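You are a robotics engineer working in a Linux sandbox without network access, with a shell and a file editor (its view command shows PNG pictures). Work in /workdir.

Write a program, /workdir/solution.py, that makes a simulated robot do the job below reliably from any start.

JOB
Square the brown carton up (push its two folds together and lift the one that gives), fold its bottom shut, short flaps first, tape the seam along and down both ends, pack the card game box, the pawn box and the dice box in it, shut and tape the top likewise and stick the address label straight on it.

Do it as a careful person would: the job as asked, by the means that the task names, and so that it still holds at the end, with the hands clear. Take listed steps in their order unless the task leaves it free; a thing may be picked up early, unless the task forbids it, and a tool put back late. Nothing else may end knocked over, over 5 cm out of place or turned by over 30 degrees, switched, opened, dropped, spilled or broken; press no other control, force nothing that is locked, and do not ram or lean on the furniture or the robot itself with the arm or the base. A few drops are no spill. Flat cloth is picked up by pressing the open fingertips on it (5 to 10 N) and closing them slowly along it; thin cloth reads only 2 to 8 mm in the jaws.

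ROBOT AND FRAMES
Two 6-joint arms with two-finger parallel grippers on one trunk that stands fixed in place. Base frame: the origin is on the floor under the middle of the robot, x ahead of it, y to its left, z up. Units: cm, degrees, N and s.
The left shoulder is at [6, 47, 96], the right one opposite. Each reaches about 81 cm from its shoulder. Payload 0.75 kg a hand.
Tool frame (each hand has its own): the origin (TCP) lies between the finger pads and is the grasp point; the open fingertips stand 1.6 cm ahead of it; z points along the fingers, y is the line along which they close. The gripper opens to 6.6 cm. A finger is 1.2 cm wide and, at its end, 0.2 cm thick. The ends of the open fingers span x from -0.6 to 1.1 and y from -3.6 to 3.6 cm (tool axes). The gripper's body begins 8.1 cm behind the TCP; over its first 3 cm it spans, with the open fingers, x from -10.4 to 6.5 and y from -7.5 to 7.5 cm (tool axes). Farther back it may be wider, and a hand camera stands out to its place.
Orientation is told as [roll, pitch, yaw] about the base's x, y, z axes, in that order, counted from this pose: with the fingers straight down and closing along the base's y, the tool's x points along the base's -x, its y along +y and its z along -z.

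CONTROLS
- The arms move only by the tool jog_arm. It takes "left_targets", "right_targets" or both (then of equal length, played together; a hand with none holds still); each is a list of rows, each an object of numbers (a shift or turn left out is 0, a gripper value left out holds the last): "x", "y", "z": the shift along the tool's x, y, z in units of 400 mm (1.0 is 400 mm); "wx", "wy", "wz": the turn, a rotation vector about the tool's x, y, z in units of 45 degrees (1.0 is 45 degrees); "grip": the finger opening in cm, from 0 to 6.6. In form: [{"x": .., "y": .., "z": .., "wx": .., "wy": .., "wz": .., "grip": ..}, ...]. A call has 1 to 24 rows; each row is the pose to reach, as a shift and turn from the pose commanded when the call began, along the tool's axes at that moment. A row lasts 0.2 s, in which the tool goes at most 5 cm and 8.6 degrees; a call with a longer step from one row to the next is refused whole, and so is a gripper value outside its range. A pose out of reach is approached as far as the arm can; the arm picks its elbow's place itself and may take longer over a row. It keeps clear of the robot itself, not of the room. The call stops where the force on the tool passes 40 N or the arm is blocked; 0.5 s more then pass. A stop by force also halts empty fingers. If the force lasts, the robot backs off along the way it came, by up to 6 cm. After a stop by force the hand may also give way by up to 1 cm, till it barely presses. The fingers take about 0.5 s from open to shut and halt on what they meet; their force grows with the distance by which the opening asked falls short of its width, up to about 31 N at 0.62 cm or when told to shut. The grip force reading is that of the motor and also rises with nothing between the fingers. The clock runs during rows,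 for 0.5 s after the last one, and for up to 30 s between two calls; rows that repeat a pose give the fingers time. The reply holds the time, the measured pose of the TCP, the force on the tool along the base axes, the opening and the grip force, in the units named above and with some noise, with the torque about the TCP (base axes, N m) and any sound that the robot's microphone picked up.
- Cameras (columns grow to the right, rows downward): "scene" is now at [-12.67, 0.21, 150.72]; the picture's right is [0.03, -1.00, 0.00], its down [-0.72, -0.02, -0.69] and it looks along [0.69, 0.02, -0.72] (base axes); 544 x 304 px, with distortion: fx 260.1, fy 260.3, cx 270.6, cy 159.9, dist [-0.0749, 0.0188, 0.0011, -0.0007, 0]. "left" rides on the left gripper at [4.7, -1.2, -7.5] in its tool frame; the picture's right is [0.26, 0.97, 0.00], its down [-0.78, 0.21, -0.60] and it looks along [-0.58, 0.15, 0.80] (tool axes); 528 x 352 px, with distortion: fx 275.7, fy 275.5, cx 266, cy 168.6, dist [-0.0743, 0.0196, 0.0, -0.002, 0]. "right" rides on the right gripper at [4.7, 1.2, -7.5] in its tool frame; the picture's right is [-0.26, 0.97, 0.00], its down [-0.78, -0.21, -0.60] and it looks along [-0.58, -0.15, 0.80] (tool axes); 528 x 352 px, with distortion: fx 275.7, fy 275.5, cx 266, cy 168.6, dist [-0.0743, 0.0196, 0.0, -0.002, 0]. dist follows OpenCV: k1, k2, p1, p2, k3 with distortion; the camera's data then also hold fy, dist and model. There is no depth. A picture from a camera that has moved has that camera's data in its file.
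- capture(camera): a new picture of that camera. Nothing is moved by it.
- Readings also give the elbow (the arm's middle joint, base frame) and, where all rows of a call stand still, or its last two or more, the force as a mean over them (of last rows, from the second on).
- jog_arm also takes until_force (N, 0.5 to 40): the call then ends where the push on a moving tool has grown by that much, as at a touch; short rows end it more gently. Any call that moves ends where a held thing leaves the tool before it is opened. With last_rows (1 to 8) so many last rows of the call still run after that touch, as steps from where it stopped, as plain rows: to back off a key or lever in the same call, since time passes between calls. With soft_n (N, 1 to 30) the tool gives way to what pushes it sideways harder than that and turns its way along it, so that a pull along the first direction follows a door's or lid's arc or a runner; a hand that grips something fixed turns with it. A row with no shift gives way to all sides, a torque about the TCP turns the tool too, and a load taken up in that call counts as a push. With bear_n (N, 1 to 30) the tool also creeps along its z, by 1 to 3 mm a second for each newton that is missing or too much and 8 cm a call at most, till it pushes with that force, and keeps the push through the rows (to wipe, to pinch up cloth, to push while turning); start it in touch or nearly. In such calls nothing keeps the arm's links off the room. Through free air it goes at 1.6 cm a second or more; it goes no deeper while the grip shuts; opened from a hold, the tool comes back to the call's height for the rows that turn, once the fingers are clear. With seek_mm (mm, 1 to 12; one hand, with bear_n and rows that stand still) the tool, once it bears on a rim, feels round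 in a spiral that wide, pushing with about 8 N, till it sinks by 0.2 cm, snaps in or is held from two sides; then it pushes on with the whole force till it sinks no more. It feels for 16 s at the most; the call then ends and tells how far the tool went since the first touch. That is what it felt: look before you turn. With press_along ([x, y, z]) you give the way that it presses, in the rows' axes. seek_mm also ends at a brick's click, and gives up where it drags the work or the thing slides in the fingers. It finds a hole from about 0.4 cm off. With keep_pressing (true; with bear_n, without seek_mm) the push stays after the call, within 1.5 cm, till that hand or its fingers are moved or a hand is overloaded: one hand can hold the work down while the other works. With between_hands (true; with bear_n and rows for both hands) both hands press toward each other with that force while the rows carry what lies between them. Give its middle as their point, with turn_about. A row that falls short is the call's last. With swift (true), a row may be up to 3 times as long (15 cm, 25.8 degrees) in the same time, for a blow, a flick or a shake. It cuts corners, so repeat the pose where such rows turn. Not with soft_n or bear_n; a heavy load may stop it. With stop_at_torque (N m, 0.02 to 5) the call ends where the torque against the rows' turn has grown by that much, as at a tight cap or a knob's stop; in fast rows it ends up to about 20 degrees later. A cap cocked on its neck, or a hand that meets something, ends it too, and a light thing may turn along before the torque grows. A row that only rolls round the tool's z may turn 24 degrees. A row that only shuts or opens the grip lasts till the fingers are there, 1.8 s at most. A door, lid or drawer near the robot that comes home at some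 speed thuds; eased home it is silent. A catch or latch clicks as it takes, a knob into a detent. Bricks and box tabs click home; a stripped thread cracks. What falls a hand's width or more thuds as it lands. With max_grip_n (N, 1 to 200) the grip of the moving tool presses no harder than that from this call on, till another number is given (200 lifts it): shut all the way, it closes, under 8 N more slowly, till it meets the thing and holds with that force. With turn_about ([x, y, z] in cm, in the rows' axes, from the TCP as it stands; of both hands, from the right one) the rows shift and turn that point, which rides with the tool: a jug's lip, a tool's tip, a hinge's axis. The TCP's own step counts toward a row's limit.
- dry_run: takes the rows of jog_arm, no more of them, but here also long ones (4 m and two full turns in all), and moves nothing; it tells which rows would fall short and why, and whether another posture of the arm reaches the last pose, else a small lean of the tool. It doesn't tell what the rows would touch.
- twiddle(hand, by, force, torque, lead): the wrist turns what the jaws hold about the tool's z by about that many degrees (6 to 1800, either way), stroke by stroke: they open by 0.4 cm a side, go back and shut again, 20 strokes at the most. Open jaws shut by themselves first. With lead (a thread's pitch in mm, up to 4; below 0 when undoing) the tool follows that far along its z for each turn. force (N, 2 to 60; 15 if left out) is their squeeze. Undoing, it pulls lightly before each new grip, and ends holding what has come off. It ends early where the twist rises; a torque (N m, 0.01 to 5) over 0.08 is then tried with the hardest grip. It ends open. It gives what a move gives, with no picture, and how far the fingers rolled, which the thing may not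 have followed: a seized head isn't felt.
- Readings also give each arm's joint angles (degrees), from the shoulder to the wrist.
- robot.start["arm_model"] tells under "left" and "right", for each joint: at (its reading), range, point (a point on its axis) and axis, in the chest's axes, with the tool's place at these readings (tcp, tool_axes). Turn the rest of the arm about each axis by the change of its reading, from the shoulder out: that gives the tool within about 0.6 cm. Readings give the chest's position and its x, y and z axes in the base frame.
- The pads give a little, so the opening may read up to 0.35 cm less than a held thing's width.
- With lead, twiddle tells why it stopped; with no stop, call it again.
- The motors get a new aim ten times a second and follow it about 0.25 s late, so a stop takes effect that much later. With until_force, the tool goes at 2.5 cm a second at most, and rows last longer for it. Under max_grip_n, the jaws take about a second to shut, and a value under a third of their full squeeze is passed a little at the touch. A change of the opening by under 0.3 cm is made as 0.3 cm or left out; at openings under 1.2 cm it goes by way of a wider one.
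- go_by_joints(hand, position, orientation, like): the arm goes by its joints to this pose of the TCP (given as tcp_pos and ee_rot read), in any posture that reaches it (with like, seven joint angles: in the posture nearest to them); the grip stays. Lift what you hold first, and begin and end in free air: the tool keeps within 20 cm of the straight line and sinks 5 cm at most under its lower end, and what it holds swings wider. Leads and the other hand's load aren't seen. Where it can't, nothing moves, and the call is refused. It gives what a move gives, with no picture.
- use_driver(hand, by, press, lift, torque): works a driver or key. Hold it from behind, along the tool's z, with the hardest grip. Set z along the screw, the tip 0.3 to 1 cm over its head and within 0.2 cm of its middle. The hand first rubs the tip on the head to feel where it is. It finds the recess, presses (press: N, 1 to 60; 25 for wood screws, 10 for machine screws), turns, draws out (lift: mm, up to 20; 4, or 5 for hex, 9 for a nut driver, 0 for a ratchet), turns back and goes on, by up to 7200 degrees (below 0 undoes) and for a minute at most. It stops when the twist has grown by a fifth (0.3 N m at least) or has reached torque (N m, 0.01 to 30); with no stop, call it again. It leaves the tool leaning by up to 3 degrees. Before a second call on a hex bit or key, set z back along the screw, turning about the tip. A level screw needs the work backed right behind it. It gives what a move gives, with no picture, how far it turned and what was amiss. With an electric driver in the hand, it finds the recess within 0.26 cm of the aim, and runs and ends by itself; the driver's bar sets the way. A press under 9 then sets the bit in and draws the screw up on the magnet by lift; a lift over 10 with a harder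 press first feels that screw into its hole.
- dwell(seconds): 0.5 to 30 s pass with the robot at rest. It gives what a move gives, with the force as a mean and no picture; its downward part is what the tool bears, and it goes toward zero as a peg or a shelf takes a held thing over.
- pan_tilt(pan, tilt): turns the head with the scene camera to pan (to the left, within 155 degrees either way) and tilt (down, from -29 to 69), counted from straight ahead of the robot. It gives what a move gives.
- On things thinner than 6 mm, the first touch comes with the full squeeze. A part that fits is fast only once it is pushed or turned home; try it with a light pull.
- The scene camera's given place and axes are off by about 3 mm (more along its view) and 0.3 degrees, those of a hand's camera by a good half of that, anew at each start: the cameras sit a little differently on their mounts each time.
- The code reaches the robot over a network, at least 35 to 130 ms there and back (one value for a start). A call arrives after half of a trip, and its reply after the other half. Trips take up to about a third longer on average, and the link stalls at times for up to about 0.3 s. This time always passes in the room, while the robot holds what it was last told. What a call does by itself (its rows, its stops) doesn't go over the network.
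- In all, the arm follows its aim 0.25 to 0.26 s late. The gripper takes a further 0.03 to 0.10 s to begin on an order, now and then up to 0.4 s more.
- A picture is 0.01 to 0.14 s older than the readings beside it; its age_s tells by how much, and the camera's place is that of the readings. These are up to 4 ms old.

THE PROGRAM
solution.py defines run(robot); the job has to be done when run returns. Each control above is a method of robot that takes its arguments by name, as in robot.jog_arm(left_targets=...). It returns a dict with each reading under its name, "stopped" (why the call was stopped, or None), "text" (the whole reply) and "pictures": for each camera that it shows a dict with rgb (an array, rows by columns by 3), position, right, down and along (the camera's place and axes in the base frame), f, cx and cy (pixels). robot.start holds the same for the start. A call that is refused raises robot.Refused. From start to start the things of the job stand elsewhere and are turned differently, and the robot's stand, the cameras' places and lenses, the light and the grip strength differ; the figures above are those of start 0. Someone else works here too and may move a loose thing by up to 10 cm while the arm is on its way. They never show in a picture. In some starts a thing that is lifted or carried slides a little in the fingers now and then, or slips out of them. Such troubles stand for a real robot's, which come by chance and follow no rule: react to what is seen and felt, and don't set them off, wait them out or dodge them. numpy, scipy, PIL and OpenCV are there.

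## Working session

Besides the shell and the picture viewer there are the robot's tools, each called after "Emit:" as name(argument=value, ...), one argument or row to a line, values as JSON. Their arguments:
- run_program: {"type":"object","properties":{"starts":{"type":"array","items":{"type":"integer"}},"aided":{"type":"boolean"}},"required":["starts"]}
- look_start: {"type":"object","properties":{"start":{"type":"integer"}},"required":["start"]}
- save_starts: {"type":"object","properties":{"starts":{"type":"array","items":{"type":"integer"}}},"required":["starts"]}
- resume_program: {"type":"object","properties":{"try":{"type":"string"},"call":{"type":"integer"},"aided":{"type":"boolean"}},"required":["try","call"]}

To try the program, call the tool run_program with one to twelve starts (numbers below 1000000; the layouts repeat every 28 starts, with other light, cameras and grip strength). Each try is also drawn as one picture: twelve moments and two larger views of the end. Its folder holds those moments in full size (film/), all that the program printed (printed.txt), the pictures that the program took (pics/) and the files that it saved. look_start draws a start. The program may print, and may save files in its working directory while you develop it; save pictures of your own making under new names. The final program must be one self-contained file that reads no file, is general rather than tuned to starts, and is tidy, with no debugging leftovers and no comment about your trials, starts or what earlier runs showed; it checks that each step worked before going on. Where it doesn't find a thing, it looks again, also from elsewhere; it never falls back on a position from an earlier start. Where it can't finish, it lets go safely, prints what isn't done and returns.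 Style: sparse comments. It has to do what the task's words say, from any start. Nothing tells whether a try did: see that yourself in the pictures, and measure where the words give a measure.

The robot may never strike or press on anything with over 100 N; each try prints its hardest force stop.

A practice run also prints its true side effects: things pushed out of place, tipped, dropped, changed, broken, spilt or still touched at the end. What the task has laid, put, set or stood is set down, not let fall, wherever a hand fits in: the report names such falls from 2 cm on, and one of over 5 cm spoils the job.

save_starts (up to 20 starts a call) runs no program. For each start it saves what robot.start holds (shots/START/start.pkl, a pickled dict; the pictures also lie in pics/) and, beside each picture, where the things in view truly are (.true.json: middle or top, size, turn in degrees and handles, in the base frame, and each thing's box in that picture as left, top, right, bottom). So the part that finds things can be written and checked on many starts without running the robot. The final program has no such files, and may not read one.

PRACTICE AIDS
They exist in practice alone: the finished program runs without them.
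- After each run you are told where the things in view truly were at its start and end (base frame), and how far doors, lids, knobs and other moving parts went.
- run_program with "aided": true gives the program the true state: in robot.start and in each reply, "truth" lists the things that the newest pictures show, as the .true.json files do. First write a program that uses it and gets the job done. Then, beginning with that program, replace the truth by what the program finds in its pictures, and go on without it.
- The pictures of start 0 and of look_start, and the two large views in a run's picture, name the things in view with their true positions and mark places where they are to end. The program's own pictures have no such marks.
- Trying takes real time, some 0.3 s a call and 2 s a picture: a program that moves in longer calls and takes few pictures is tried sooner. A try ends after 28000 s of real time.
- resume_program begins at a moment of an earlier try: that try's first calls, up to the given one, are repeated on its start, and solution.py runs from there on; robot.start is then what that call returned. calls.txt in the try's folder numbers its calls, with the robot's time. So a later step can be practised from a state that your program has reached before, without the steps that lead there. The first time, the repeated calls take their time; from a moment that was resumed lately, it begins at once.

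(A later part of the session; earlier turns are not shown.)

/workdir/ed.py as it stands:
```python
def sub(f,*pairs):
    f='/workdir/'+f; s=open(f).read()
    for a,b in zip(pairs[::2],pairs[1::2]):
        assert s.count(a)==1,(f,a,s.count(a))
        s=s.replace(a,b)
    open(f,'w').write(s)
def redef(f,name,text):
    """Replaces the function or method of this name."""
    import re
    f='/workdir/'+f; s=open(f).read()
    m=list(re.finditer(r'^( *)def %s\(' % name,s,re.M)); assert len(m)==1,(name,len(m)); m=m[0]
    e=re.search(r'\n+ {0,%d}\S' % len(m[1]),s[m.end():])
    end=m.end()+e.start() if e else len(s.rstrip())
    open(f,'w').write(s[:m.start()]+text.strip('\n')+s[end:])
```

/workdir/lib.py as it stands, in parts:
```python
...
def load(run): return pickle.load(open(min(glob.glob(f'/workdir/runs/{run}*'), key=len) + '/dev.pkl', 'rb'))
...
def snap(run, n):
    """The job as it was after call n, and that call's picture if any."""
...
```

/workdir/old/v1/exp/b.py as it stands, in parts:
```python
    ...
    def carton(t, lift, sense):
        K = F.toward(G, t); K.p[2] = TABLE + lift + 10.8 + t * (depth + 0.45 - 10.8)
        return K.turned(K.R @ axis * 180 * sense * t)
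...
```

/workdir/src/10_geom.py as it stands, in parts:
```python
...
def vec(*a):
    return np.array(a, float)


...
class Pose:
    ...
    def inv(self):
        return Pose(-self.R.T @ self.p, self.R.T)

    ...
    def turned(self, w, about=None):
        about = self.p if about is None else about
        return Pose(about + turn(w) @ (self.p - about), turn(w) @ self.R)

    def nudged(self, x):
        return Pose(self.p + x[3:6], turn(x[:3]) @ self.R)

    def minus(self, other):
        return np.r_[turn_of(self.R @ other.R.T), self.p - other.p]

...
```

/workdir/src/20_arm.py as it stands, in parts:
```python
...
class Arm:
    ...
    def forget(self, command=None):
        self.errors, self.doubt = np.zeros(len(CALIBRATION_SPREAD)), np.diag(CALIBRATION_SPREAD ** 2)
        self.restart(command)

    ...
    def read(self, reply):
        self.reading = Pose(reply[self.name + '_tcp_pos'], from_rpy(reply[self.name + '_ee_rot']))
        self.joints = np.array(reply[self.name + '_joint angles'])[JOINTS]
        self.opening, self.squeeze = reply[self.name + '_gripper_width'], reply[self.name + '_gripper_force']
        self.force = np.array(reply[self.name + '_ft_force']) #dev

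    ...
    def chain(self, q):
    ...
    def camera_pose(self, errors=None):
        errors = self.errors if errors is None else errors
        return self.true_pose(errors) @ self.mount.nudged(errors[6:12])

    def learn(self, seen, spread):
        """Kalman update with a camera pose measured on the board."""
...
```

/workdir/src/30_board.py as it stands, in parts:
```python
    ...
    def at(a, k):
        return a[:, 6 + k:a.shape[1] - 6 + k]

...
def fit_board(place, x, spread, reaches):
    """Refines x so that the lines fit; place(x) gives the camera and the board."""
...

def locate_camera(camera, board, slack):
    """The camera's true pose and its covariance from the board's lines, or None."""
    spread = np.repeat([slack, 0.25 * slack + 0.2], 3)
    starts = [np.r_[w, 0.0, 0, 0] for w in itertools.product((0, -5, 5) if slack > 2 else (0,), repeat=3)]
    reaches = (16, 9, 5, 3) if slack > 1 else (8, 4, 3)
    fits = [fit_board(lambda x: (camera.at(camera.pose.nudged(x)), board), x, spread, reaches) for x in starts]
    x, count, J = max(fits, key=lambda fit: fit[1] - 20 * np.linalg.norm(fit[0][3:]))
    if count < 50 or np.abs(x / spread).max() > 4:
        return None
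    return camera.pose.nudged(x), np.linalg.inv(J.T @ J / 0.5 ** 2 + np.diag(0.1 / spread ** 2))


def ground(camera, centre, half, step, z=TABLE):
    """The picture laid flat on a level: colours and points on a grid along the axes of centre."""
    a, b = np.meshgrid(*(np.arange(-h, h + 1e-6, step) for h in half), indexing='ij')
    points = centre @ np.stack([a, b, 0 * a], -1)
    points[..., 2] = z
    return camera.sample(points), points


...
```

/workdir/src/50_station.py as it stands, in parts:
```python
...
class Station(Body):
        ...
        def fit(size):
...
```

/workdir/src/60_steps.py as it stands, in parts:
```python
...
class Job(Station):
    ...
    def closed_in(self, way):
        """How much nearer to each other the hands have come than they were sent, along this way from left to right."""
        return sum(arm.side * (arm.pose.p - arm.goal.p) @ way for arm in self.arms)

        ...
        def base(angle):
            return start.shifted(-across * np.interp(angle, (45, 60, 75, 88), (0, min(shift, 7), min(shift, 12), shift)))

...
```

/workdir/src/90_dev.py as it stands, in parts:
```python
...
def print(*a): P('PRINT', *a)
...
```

```bash
cd /workdir && grep -n "def turned" -A4 src/10_geom.py; grep -n "def nudged" -A4 src/10_geom.py; grep -n "def minus" -A4 src/10_geom.py
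python3 - <<'E'
from ed import *
redef('src/30_board.py','locate_camera','''
def locate_camera(camera, board, slack):
    """The true pose of a hand's camera and its covariance from the board's lines, or None."""
    pose, spread, fingers = camera.pose, np.repeat([slack, 0.25 * slack + 0.2], 3), 9 * Z
    reaches = (16, 9, 5, 3) if slack > 1 else (8, 4, 3)

    def best_fit(starts):
        """The grid repeats itself, so a fit also counts by how little it shifts the fingers."""
        fits = [fit_board(lambda x: (camera.at(pose.nudged(x)), board), x, spread, reaches) for x in starts]
        return max(fits, key=lambda fit: fit[1] - 20 * np.linalg.norm(pose.nudged(fit[0]) @ fingers - pose @ fingers))

    turns = itertools.product((0, -5, 5) if slack > 2 else (0,), repeat=3)
    x, count, J = best_fit(pose.turned(vec(*w), pose @ fingers).minus(pose) for w in turns)
    if slack > 2:
        x, count, J = best_fit(x + (0, 0, 0, a, b, 0) for a, b in itertools.product((0, -1.7, 1.7), (0, -1.7, 1.7, -5, 5)))
    if count < 50 or np.abs(x / spread).max() > 4:
        return None
    return pose.nudged(x), np.linalg.inv(J.T @ J / 0.5 ** 2 + np.diag(0.1 / spread ** 2))
''')
E
cat > tmp/recal.py <<'E'
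from lib import *
import lib, sys, time
for run in sys.argv[1:]:
    old=load(run); ns=[n for n in sorted(old['pics'])[:12] if old['pics'][n][0]!='scene'][:6]
    for name in ('left','right'):
        mine=[n for n in ns if old['pics'][n][0]==name]
        if len(mine)<3: continue
        errors=None; sur=[]; t=time.process_time()
        for n,slack in zip(mine,(3,1.5,1.5)):
            j,cam=snap(run,n); a=getattr(j,name); was=a.errors.copy()
            if errors is None: a.forget(a.command)
            else: a.errors,a.doubt=errors
            cam=cam.at(a.camera_pose()); f=locate_camera(cam,j.board,slack)
            if f:
                if errors is None: tcp=f[0]@(9*Z)-cam.pose@(9*Z)
                a.learn(*f); d=f[0].minus(cam.pose); sur+=[np.linalg.norm(d[:3]),np.linalg.norm(d[3:])]
            errors=a.errors,a.doubt
        q=vec(50,20,80,0,80,30)
        tipf=lambda e: a.chain(q+e[:6])[0].p+e[12:]
        print(run.split('start')[1],name[0],'tcp',np.round(tcp,1),'sur %.1f %.1f'%(max(sur[2::2]),max(sur[3::2])),'d %.1f'%np.linalg.norm(tipf(a.errors)-tipf(was)),'t%d'%(time.process_time()-t),end=' | ' if name=='left' else '\n',flush=True)
E
A=$(ls -d runs/{112,109}_* runs/104_start{1,20}* | xargs -n1 basename); B=$(ls -d runs/{097,095}_* | xargs -n1 basename)
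( OMP_NUM_THREADS=1 timeout 560 python3 - $A < tmp/recal.py > tmp/recalA.txt 2>&1 & OMP_NUM_THREADS=1 timeout 560 python3 - $B < tmp/recal.py > tmp/recalB.txt 2>&1; wait ); sed 's/  */ /g' tmp/recalA.txt tmp/recalB.txt
```

```text
94:    def turned(self, w, about=None):
95-        about = self.p if about is None else about
96-        return Pose(about + turn(w) @ (self.p - about), turn(w) @ self.R)
97-
98-    def nudged(self, x):
98:    def nudged(self, x):
99-        return Pose(self.p + x[3:6], turn(x[:3]) @ self.R)
100-
101-    def minus(self, other):
102-        return np.r_[turn_of(self.R @ other.R.T), self.p - other.p]
101:    def minus(self, other):
102-        return np.r_[turn_of(self.R @ other.R.T), self.p - other.p]
103-
104-    def toward(self, other, part):
105-        return self.nudged(other.minus(self) * part)
119 l tcp [-0.3 0.7 0.3] sur 0.2 0.2 d 0.0 t5 | 119 r tcp [-0.4 0.7 -0.6] sur 0.7 0.5 d 0.0 t5
120 l tcp [ 0.7 1.1 -0.1] sur 0.6 0.4 d 0.0 t4 | 120 r tcp [ 0.7 1.4 -0.3] sur 0.3 0.5 d 0.0 t5
124 l tcp [0.6 0.5 0.2] sur 0.6 0.2 d 0.0 t4 | 124 r tcp [0.4 0.4 0.2] sur 0.4 0.6 d 0.0 t5
126 l tcp [0.5 0.5 0.6] sur 0.3 0.1 d 0.0 t4 | 126 r tcp [ 0.8 0. -0. ] sur 0.4 0.5 d 0.0 t5
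128 l tcp [-0.6 0.3 0.2] sur 0.1 0.3 d 0.0 t4 | 128 r tcp [-0.8 0.4 -0.4] sur 0.5 0.5 d 0.0 t5
149 l tcp [ 1. -0.1 0.1] sur 0.6 0.5 d 0.0 t4 | 149 r tcp [ 0.7 -0.6 0.1] sur 0.3 0.3 d 0.0 t5
153 l tcp [-0. -0.6 -0. ] sur 0.4 0.2 d 0.0 t4 | 153 r tcp [ 0. -0. 0.2] sur 0.4 0.2 d 0.0 t5
207 l tcp [0.3 0.7 0.4] sur 0.6 0.2 d 0.0 t4 | 207 r tcp [ 0.6 0.7 -0.3] sur 0.4 0.3 d 0.0 t5
48 l tcp [0.8 0.2 0. ] sur 0.5 0.2 d 0.0 t4 | 48 r tcp [ 0.7 0.2 -0.2] sur 0.3 0.2 d 0.0 t5
49 l tcp [0.2 0.5 0.7] sur 0.3 0.1 d 0.0 t4 | 49 r tcp [ 0.2 -0.6 -0.2] sur 0.2 0.5 d 0.0 t5
50 l tcp [-0.6 -0.1 -0.2] sur 0.5 0.2 d 0.0 t4 | 50 r tcp [-0.3 0.3 -0.4] sur 0.4 0.4 d 0.0 t5
51 l tcp [-0.1 0.1 0.1] sur 0.3 0.3 d 0.0 t4 | 51 r tcp [-0.3 0.2 -0. ] sur 0.3 0.6 d 0.0 t5
52 l tcp [ 1. -0.7 0. ] sur 0.7 0.3 d 0.0 t4 | 52 r tcp [ 0.9 -0.7 -0. ] sur 0.5 0.6 d 0.0 t5
53 l tcp [ 0.8 -0.2 0.2] sur 0.2 0.1 d 0.0 t4 | 53 r tcp [0.7 0. 0.2] sur 0.6 0.4 d 0.0 t5
54 l tcp [-0.1 0.1 -0.1] sur 0.2 0.3 d 0.0 t4 | 54 r tcp [ 0.2 0.5 -0.3] sur 0.4 0.2 d 0.0 t5
55 l tcp [ 0.4 -0. -0.1] sur 0.3 0.2 d 0.0 t4 | 55 r tcp [0.5 0.1 0. ] sur 0.1 0.3 d 0.0 t6
76 l tcp [0.4 0.7 0.2] sur 0.4 0.4 d 0.0 t4 | 76 r tcp [ 0.3 0.2 -0. ] sur 0.4 0.3 d 0.0 t5
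77 l tcp [-0.1 1.8 0.8] sur 0.7 0.3 d 0.0 t4 | 77 r tcp [-0.6 0.9 0.2] sur 0.6 0.4 d 0.0 t5
78 l tcp [-0.4 -1.1 0.1] sur 0.9 0.3 d 0.0 t4 | 78 r tcp [ 0.1 -0.7 -0.5] sur 0.3 0.4 d 0.0 t5
79 l tcp [ 0.5 -0.1 0.1] sur 0.6 0.2 d 0.0 t4 | 79 r tcp [ 1. 0.1 -0.3] sur 0.5 0.3 d 0.0 t5
102 l tcp [0.9 0.4 0.4] sur 0.3 0.2 d 0.0 t4 | 102 r tcp [0.8 0. 0.2] sur 0.5 0.5 d 0.0 t5
301 l tcp [0.3 1.6 0.9] sur 0.4 0.3 d 1.1 t4 | 301 r tcp [0.2 0.9 0.5] sur 0.5 0.8 d 0.0 t5
76 l tcp [0.4 0.7 0.2] sur 0.2 0.3 d 0.0 t4 | 76 r tcp [ 0.3 0.3 -0. ] sur 0.2 0.3 d 0.0 t5
77 l tcp [-0. 1.9 0.8] sur 0.8 0.3 d 0.0 t4 | 77 r tcp [-0.6 0.9 0.2] sur 0.5 0.4 d 0.0 t5
100 l tcp [1.3 0.2 0.7] sur 0.4 0.3 d 0.0 t5 | 100 r tcp [1.1 0.4 0.1] sur 0.2 0.5 d 0.0 t5
101 l tcp [ 0.4 0.5 -0.3] sur 0.5 0.3 d 0.0 t5 | 101 r tcp [0.5 0.7 0.2] sur 0.6 0.6 d 0.0 t5
102 l tcp [1. 0.1 0.5] sur 0.3 0.3 d 1.0 t6 | 102 r tcp [1. 0. 0.4] sur 0.4 0.4 d 0.0 t5
103 l tcp [0.1 1. 0.3] sur 0.4 0.3 d 0.0 t5 | 103 r tcp [0.6 0.6 0.4] sur 0.4 0.4 d 0.0 t5
112 l tcp [0.1 0.8 0.6] sur 0.6 0.2 d 0.0 t5 | 112 r tcp [-0.3 0.9 0.2] sur 0.5 0.5 d 0.0 t5
113 l tcp [ 0.4 0.7 -0.6] sur 0.6 0.4 d 0.0 t6 | 113 r tcp [0.3 0.9 0.1] sur 0.2 0.6 d 0.0 t5
114 l tcp [ 0.6 0.5 -0.1] sur 0.6 0.2 d 0.0 t5 | 114 r tcp [ 0.9 -0.1 -0.2] sur 0.6 0.4 d 0.0 t5
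115 l tcp [-0.2 0.5 -0. ] sur 0.5 0.2 d 0.0 t5 | 115 r tcp [-0.3 0.7 -0.6] sur 0.2 0.3 d 0.0 t5
116 l tcp [ 0.4 0.8 -0.4] sur 0.7 0.3 d 0.0 t5 | 116 r tcp [ 0.2 -0.1 -0.2] sur 0.5 0.2 d 0.0 t5
117 l tcp [ 0.2 -0.1 -0. ] sur 0.4 0.1 d 0.2 t6 | 117 r tcp [0.6 0.1 0.1] sur 0.3 0.1 d 0.0 t5
90 l tcp [0.4 0.6 0.5] sur 0.3 0.3 d 0.0 t5 | 90 r tcp [ 0.9 0.3 -0.3] sur 0.5 0.2 d 0.0 t5
99 l tcp [0.4 1.2 0.1] sur 0.8 0.5 d 0.0 t5 | 99 r tcp [ 0.7 0.9 -0.1] sur 0.6 0.3 d 0.0 t5
118 l tcp [1.2 0.8 0.2] sur 0.4 0.5 d 0.0 t4 | 118 r tcp [ 0.8 0.9 -0.2] sur 0.6 0.5 d 0.0 t5
120 l tcp [ 0.8 1. -0.1] sur 0.6 0.5 d 0.0 t4 | 120 r tcp [ 0.9 1.3 -0.3] sur 0.3 0.4 d 0.0 t5
121 l tcp [1. 0.7 0.6] sur 0.8 0.6 d 0.0 t4 | 121 r tcp [ 0.1 -0.2 -0.2] sur 0.3 0.4 d 0.0 t6
122 l tcp [-0.1 -0. 0.3] sur 0.9 0.2 d 0.0 t5 | 122 r tcp [ 0.3 -0.2 0. ] sur 0.2 0.3 d 0.0 t5
123 l tcp [0.6 0.1 0.3] sur 0.5 0.2 d 0.0 t4 | 123 r tcp [ 0.2 0. -0.5] sur 0.2 0.1 d 0.0 t5
124 l tcp [0.6 0.4 0.2] sur 0.4 0.2 d 0.0 t4 | 124 r tcp [0.4 0.3 0.3] sur 0.2 0.5 d 0.0 t5
125 l tcp [ 0. 0. -0.1] sur 0.3 0.1 d 0.0 t4 | 125 r tcp [-0.2 0.3 0.3] sur 0.3 0.3 d 0.0 t6
126 l tcp [0.5 0.8 0.6] sur 0.5 0.1 d 0.0 t5 | 126 r tcp [ 0.8 0.3 -0. ] sur 0.4 0.5 d 0.0 t6
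127 l tcp [0.6 0.5 0.1] sur 0.6 0.4 d 0.0 t4 | 127 r tcp [0. 0.5 0. ] sur 0.6 0.3 d 0.0 t5
128 l tcp [-0.2 0.7 0.2] sur 0.2 0.3 d 0.0 t4 | 128 r tcp [-0.3 0.8 -0.4] sur 0.5 0.4 d 0.0 t5
129 l tcp [ 1. -0.5 0.1] sur 0.4 0.3 d 0.0 t4 | 129 r tcp [ 0.4 -0.4 0. ] sur 0.8 0.6 d 0.0 t5
```

```bash
cd /workdir && ./lg 112_start76 | grep "@" | cut -c1-200; ./lg 112_start77 | grep "@" | cut -c1-200; ./lg 109_start76 | sed -n 9,50p | cut -c1-220
```

```text
[26] @ 0 C [42.58 -10.84] 2.0 L [-2.39 0.67 0.91] goal [-2.64 0.75 0.71] seen None [-5.5 6.3 5.4] R [-2.5 -22 1.1] [0.7 -0.1 2.1]
[30] @ 1 C [42.58 -10.84] 2.0 L [-2.29 0.52 0.88] goal [-2.64 0.45 0.41] seen None [-5.2 8.1 14.3] R [-2.5 -22 1.1] [0.8 0.6 1.7]
[34] @ 2 C [42.81 -10.97] 2.0 L [-2.74 -0.53 0.91] goal [-2.97 -0.36 0.43] seen None [-6.1 25.5 14.2] R [-2.6 -20.5 1.1] [-4.5 -16.5 1.6]
[38] @ 3 C [42.87 -11.05] 2.0 L [-2.78 -0.5 0.92] goal [-3.04 -0.29 0.5] seen None [-1.3 18.6 5] R [-2.6 -20.5 3] [-0.7 -15.6 -4.4]
[26] @ 0 C [44.82 -16.39] 2.0 L [-2.21 0.97 0.71] goal [-2.41 0.89 0.71] seen [-2.51 1 0.64] [-2.8 6.5 3.2] R [-2.4 -21.9 1.2] [0.7 -0.1 1.5]
[30] @ 1 C [44.82 -16.39] 2.0 L [-2.11 0.75 0.72] goal [-2.41 0.59 0.41] seen [-2.4 0.79 0.64] [-3.6 6.8 11] R [-2.4 -21.9 1.1] [0.6 -1.1 3.1]
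[34] @ 2 C [45.12 -16.55] 2.0 L [-2.43 -0.29 0.73] goal [-2.8 -0.19 0.43] seen [-2.77 -0.2 0.65] [-2.8 21.7 8.7] R [-2.6 -20.3 1.1] [-5.1 -15.4 3.4]
[38] @ 3 C [45.11 -16.61] 8.8 L [-2.45 -0.28 0.73] goal [-2.75 -0.12 0.5] seen [-2.79 -0.21 0.65] [-0.7 18.1 3.4] R [-2.5 -20.2 3.1] [0.4 -14.1 -3.6]
[19] shift 6 lean (0, 0)
[22] see [42.3 -19.5 76.8] yaw 88.4 z [1 -0.03 0] th 3.7 [0 0 0 0] q0.99 err [-0.1 -0.1] -0.1 th+2 [0 0 0 0]
[26] l tip [40.6 0.1 76.6] miss [-0.5 0.2 0.9 0.2 -0.2 0.4] F [-3.4 19.2 6.6] w 0.0
[26] r tip [39.4 -34.6 78.7] miss [0.7 0.1 -0.4 -0.1 0.5 -0] F [-0.9 -14.3 -3.7] w 6.62
[27] C [42.5 -18.9 77.6] yaw 87.8 z [1 -0.04 -0] th 2.0 [0 -0 0 0]
[28] l tip [40.6 0.1 76.6] miss [-0.6 -0.1 0.6 0.3 -0.2 0.3] F [-0.7 15.7 1.8] w 0.0
[28] r tip [39.6 -34.5 80.6] miss [0.6 -0 -0.6 0.1 0.2 -0.1] F [-1.1 -14.7 -3.7] w 6.62
[29] C [42.7 -18.9 78.6] yaw 88.2 z [1 -0.03 0] th 2.0 [0 -0 0 0]
[32] STOPPED jog_arm stopped in row 6 (left hand): the force on the tool passed its limit at 44 N (the readings are from after the stop); the commanded pose is now the measured one
[32] PRINT stopped in row 6 (left hand): the force on the tool passed its limit at 44 N (the readings are from after the stop); the commanded pose is now the measured one; trying again
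[32] at square_up press drive play
[39] see [43.8 -22 76.8] yaw 85.0 z [1 -0.09 0] th 3.8 [0 0 0 0] q0.99 err [-0 -0.3] -0.1 th+1 [0 0 -0 -0]
[39] shift 6 lean (0, 5)
[42] see [43.6 -22 76.9] yaw 84.0 z [0.99 -0.1 0] th 4.6 [0 0 0 0] q0.98 err [-0.2 -0.4] -1.4 th+2 [0 0 -0 -0]
[45] PRINT the fold slipped off the fingers; trying again
[45] at square_up press
[50] see [41.6 -18.4 76.8] yaw 85.9 z [1 -0.07 0] th 3.8 [0 0 0 0] q0.99 err [-0.1 -0.2] -0.8 th+2 [0 0 -0 -0]
[50] shift 6.61 lean (0, 0)
[53] see [41.6 -18.2 76.8] yaw 87.0 z [1 -0.05 0] th 3.5 [0 0 0 0] q0.99 err [-0.1 -0.1] 0.4 th+1 [0 0 -0 -0]
[57] l tip [40.8 1.3 76.8] miss [-0.8 0.2 0.7 0.2 -0.3 0.6] F [-6 29.9 9.7] w 0.0
[57] r tip [38 -33.3 78.7] miss [0.6 -0 0 0 0.4 -0.1] F [-3.4 -21.2 -2.4] w 6.62
[58] C [41.8 -17.8 77.4] yaw 86.3 z [1 -0.06 -0] th 8.2 [-0 -0 0 0]
[59] l tip [40.9 1.2 76.8] miss [-1.1 -0.2 0.8 0.3 -0.4 0.6] F [0.5 22.5 4.8] w 0.0
[59] r tip [38.1 -33 80.8] miss [1 -0.3 -0.4 0.1 0.3 0.1] F [-1.7 -18.7 -0.8] w 6.62
[60] C [42 -17.7 78.4] yaw 86.2 z [1 -0.07 -0] th 15.8 [-0 -0 0 0]
[74] see [42 -17.6 84.3] yaw 85.4 z [1 -0.08 0] th 90.0 [0 0 0 0] q1.00 err [0.1 -0.1] -0.4 th+2 [0 0 -0 -0]
[77] see [42 -17.6 84.3] yaw 85.4 z [1 -0.08 0] th 89.9 [0 0 0 0] q0.99 err [0.1 -0.1] -0.4 th+2 [0 0 -0 -0]
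[79] r tip [31.5 -16.4 92.4] miss [-0.2 -0 0.1 0 0.1 -0.1] F [-0.3 -2.8 0.3] w 0.22
[86] scores [np.float64(6534.0), np.float64(5189.0)]
[86] see [42.7 -14 89] yaw -60.1 th 94.5 [0 0 0 0] q0.99 err [-0.2 -0.2] 0.8 th+2 [0 -0 -1 -0]
[89] see [42.7 -14 89] yaw -60.2 th 94.5 [0 0 0 0] q0.98 err [-0.2 -0.2] 0.7 th+2 [0 -0 -1 -0]
[94] see [42.8 -14.2 89] yaw -58.4 th 93.1 [35 35 0 0] q0.88 err [-0.1 -0.3] 2.0 th+2 [-4 -8 -1 -0]
[96] C [42.9 -13.9 89] yaw -60.4 th 91.1 [56 56 1 0]
[103] see [42.9 -14.2 89] yaw -58.4 th 92.4 [66 63 0 0] q0.99 err [0 -0.3] 1.9 th+1 [0 -3 -1 -0]
[105] see [42.9 -14.2 89] yaw -58.4 th 92.4 [66 63 0 0] q0.99 err [0 -0.3] 1.9 th+1 [0 -3 -1 -0]
[107] STOPPED jog_arm stopped in row 2 (right hand): the held thing left the tool; the commanded pose is now the measured one
[108] crease 1.92 3.1
[113] see [42.9 -14.6 89] yaw -57.3 th 92.4 [94 63 0 0] q0.99 err [0.1 -0.4] 1.5 th+0 [-2 -3 -1 -0]
[116] see [42.9 -14.6 89] yaw -57.3 th 92.4 [94 63 0 0] q0.97 err [0 -0.3] 1.4 th+0 [-2 -3 -1 -0]
[119] crease 1.96 3.1
[124] see [43 -14.6 89] yaw -57.6 th 92.4 [94 94 0 0] q0.99 err [0.1 -0.3] 1.7 th+0 [-2 -2 -1 -0]
[126] see [43 -14.6 89] yaw -57.6 th 92.4 [94 94 0 0] q0.98 err [0.1 -0.3] 1.6 th+0 [-2 -2 -1 -0]
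```

```bash
cd /workdir && cat > tmp/ci.py <<'E'
from lib import *
import sys,subprocess
for run in sys.argv[1:]:
    txt=open(f'runs/{run}/printed.txt').read()
    old=load(run)
    ns=[int(m) for m in re.findall(r'\[(\d+)\] l tip',txt) if int(m)<70]
    for n in ns[::2]:
        out=[]
        for k in (n-1,n,n+2,n+4,n+5,n+6,n+7,n+8):
            if k not in old['snaps']: continue
            j,_=snap(run,k); out.append(j.closed_in(-(j.carton.base.R@Y)))
        print(run,n,np.round(out,1))
E
python3 - $(ls -d runs/109_* runs/104_* | xargs -n1 basename) < tmp/ci.py
```

```text
(no output)
```

```bash
cd /workdir && cat lg; ls runs/109_start76
```

```text
#!/bin/bash
# lg [run dir]: log without tape details
cd /workdir; D=$(ls -d runs/*$1 | tail -1); echo $D; grep -v '\] ~' $D/log.txt | sed 's/^  File.* in /@/' | grep -v '^    \|^Traceback\|^$' | sed 's/  */ /g; s/\[ /[/g; s/ \]/]/g; s/\. / /g; s/\.\]/]/g' | awk '/^@/{printf "%s ",$0;next}1'
calls.txt
dev.pkl
film
film.png
log.txt
pics
printed.txt
solution.py
```

```bash
cd /workdir && sed -i 's/printed.txt/log.txt/' tmp/ci.py && python3 - $(ls -d runs/109_* runs/104_* | xargs -n1 basename) < tmp/ci.py
```

```text
104_start119 26 [0.5 0.5 0.6 0.8 0.9 0.6 0.4 0.8]
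104_start120 26 [0.4 0.4 0.5 0.7 0.7 0.3 0.1 0.9]
104_start124 26 [ 0.5  0.5  0.5  0.5  0.7 -0.  -0.4  0.5]
104_start126 26 [0.8 0.8 0.8 0.9 0.9 0.4 0.6 0.9]
104_start128 26 [0.5 0.5 0.6 0.8 0.9 0.6 0.5 1. ]
104_start149 26 [ 0.5  0.5  0.5  0.5  0.5 -0.2 -0.2  0.5]
104_start153 26 [0.8 0.7 0.7 0.8 0.7 0.2 0.1 0.7]
104_start207 26 [0.7 0.7 0.7 0.8 0.8 0.3 0.1 0.7]
104_start231 26 [0.6 0.5 0.6 0.7 0.8 0.4 0.6 1. ]
104_start253 26 [0.6 0.5 0.6 0.6 0.6 0.1 0.1 0.5]
104_start271 26 [ 0.7  0.7  0.7  0.8  0.8  0.2 -0.1  1.1]
104_start284 26 [0.7 0.7 0.7 0.8 0.7 0.2 0.1 1.1]
109_start48 26 [0.7 0.7 0.7 0.7 0.7 0.2 0.1 0.5]
109_start49 26 [0.6 0.6 0.7 0.7 0.7 0.5 0.8 0.2]
109_start50 26 [0.6 0.6 0.6 0.8 0.8 0.6 0.6 1.1]
109_start51 26 [0.6 0.6 0.5 0.7 0.5 0.4 0.5 0.2]
109_start52 26 [0.9 0.9 0.9 1.  1.1 0.7 0.5 1.2]
109_start53 26 [0.6 0.6 0.6 0.9 0.9 0.4 0.1 0.7]
109_start54 26 [0.4 0.4 0.4 0.6 0.6 0.4 0.4 0.9]
109_start55 26 [0.5 0.5 0.5 0.6 0.7 0.5 0.5 1. ]
109_start76 26 [ 0.7  0.6  0.4 -0.7 -2.4  0.   0.   0.1]
109_start76 57 [ 0.7  0.7  0.7  0.7  1.   0.2 -0.3 -0.1]
109_start77 26 [0.8 0.7 0.7 0.7 0.7 0.3 0.5 0.1]
109_start78 26 [0.6 0.5 0.6 0.9 0.8 0.5 0.4 0.9]
109_start79 26 [0.7 0.7 0.7 0.9 0.9 0.7 0.8 0.2]
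```

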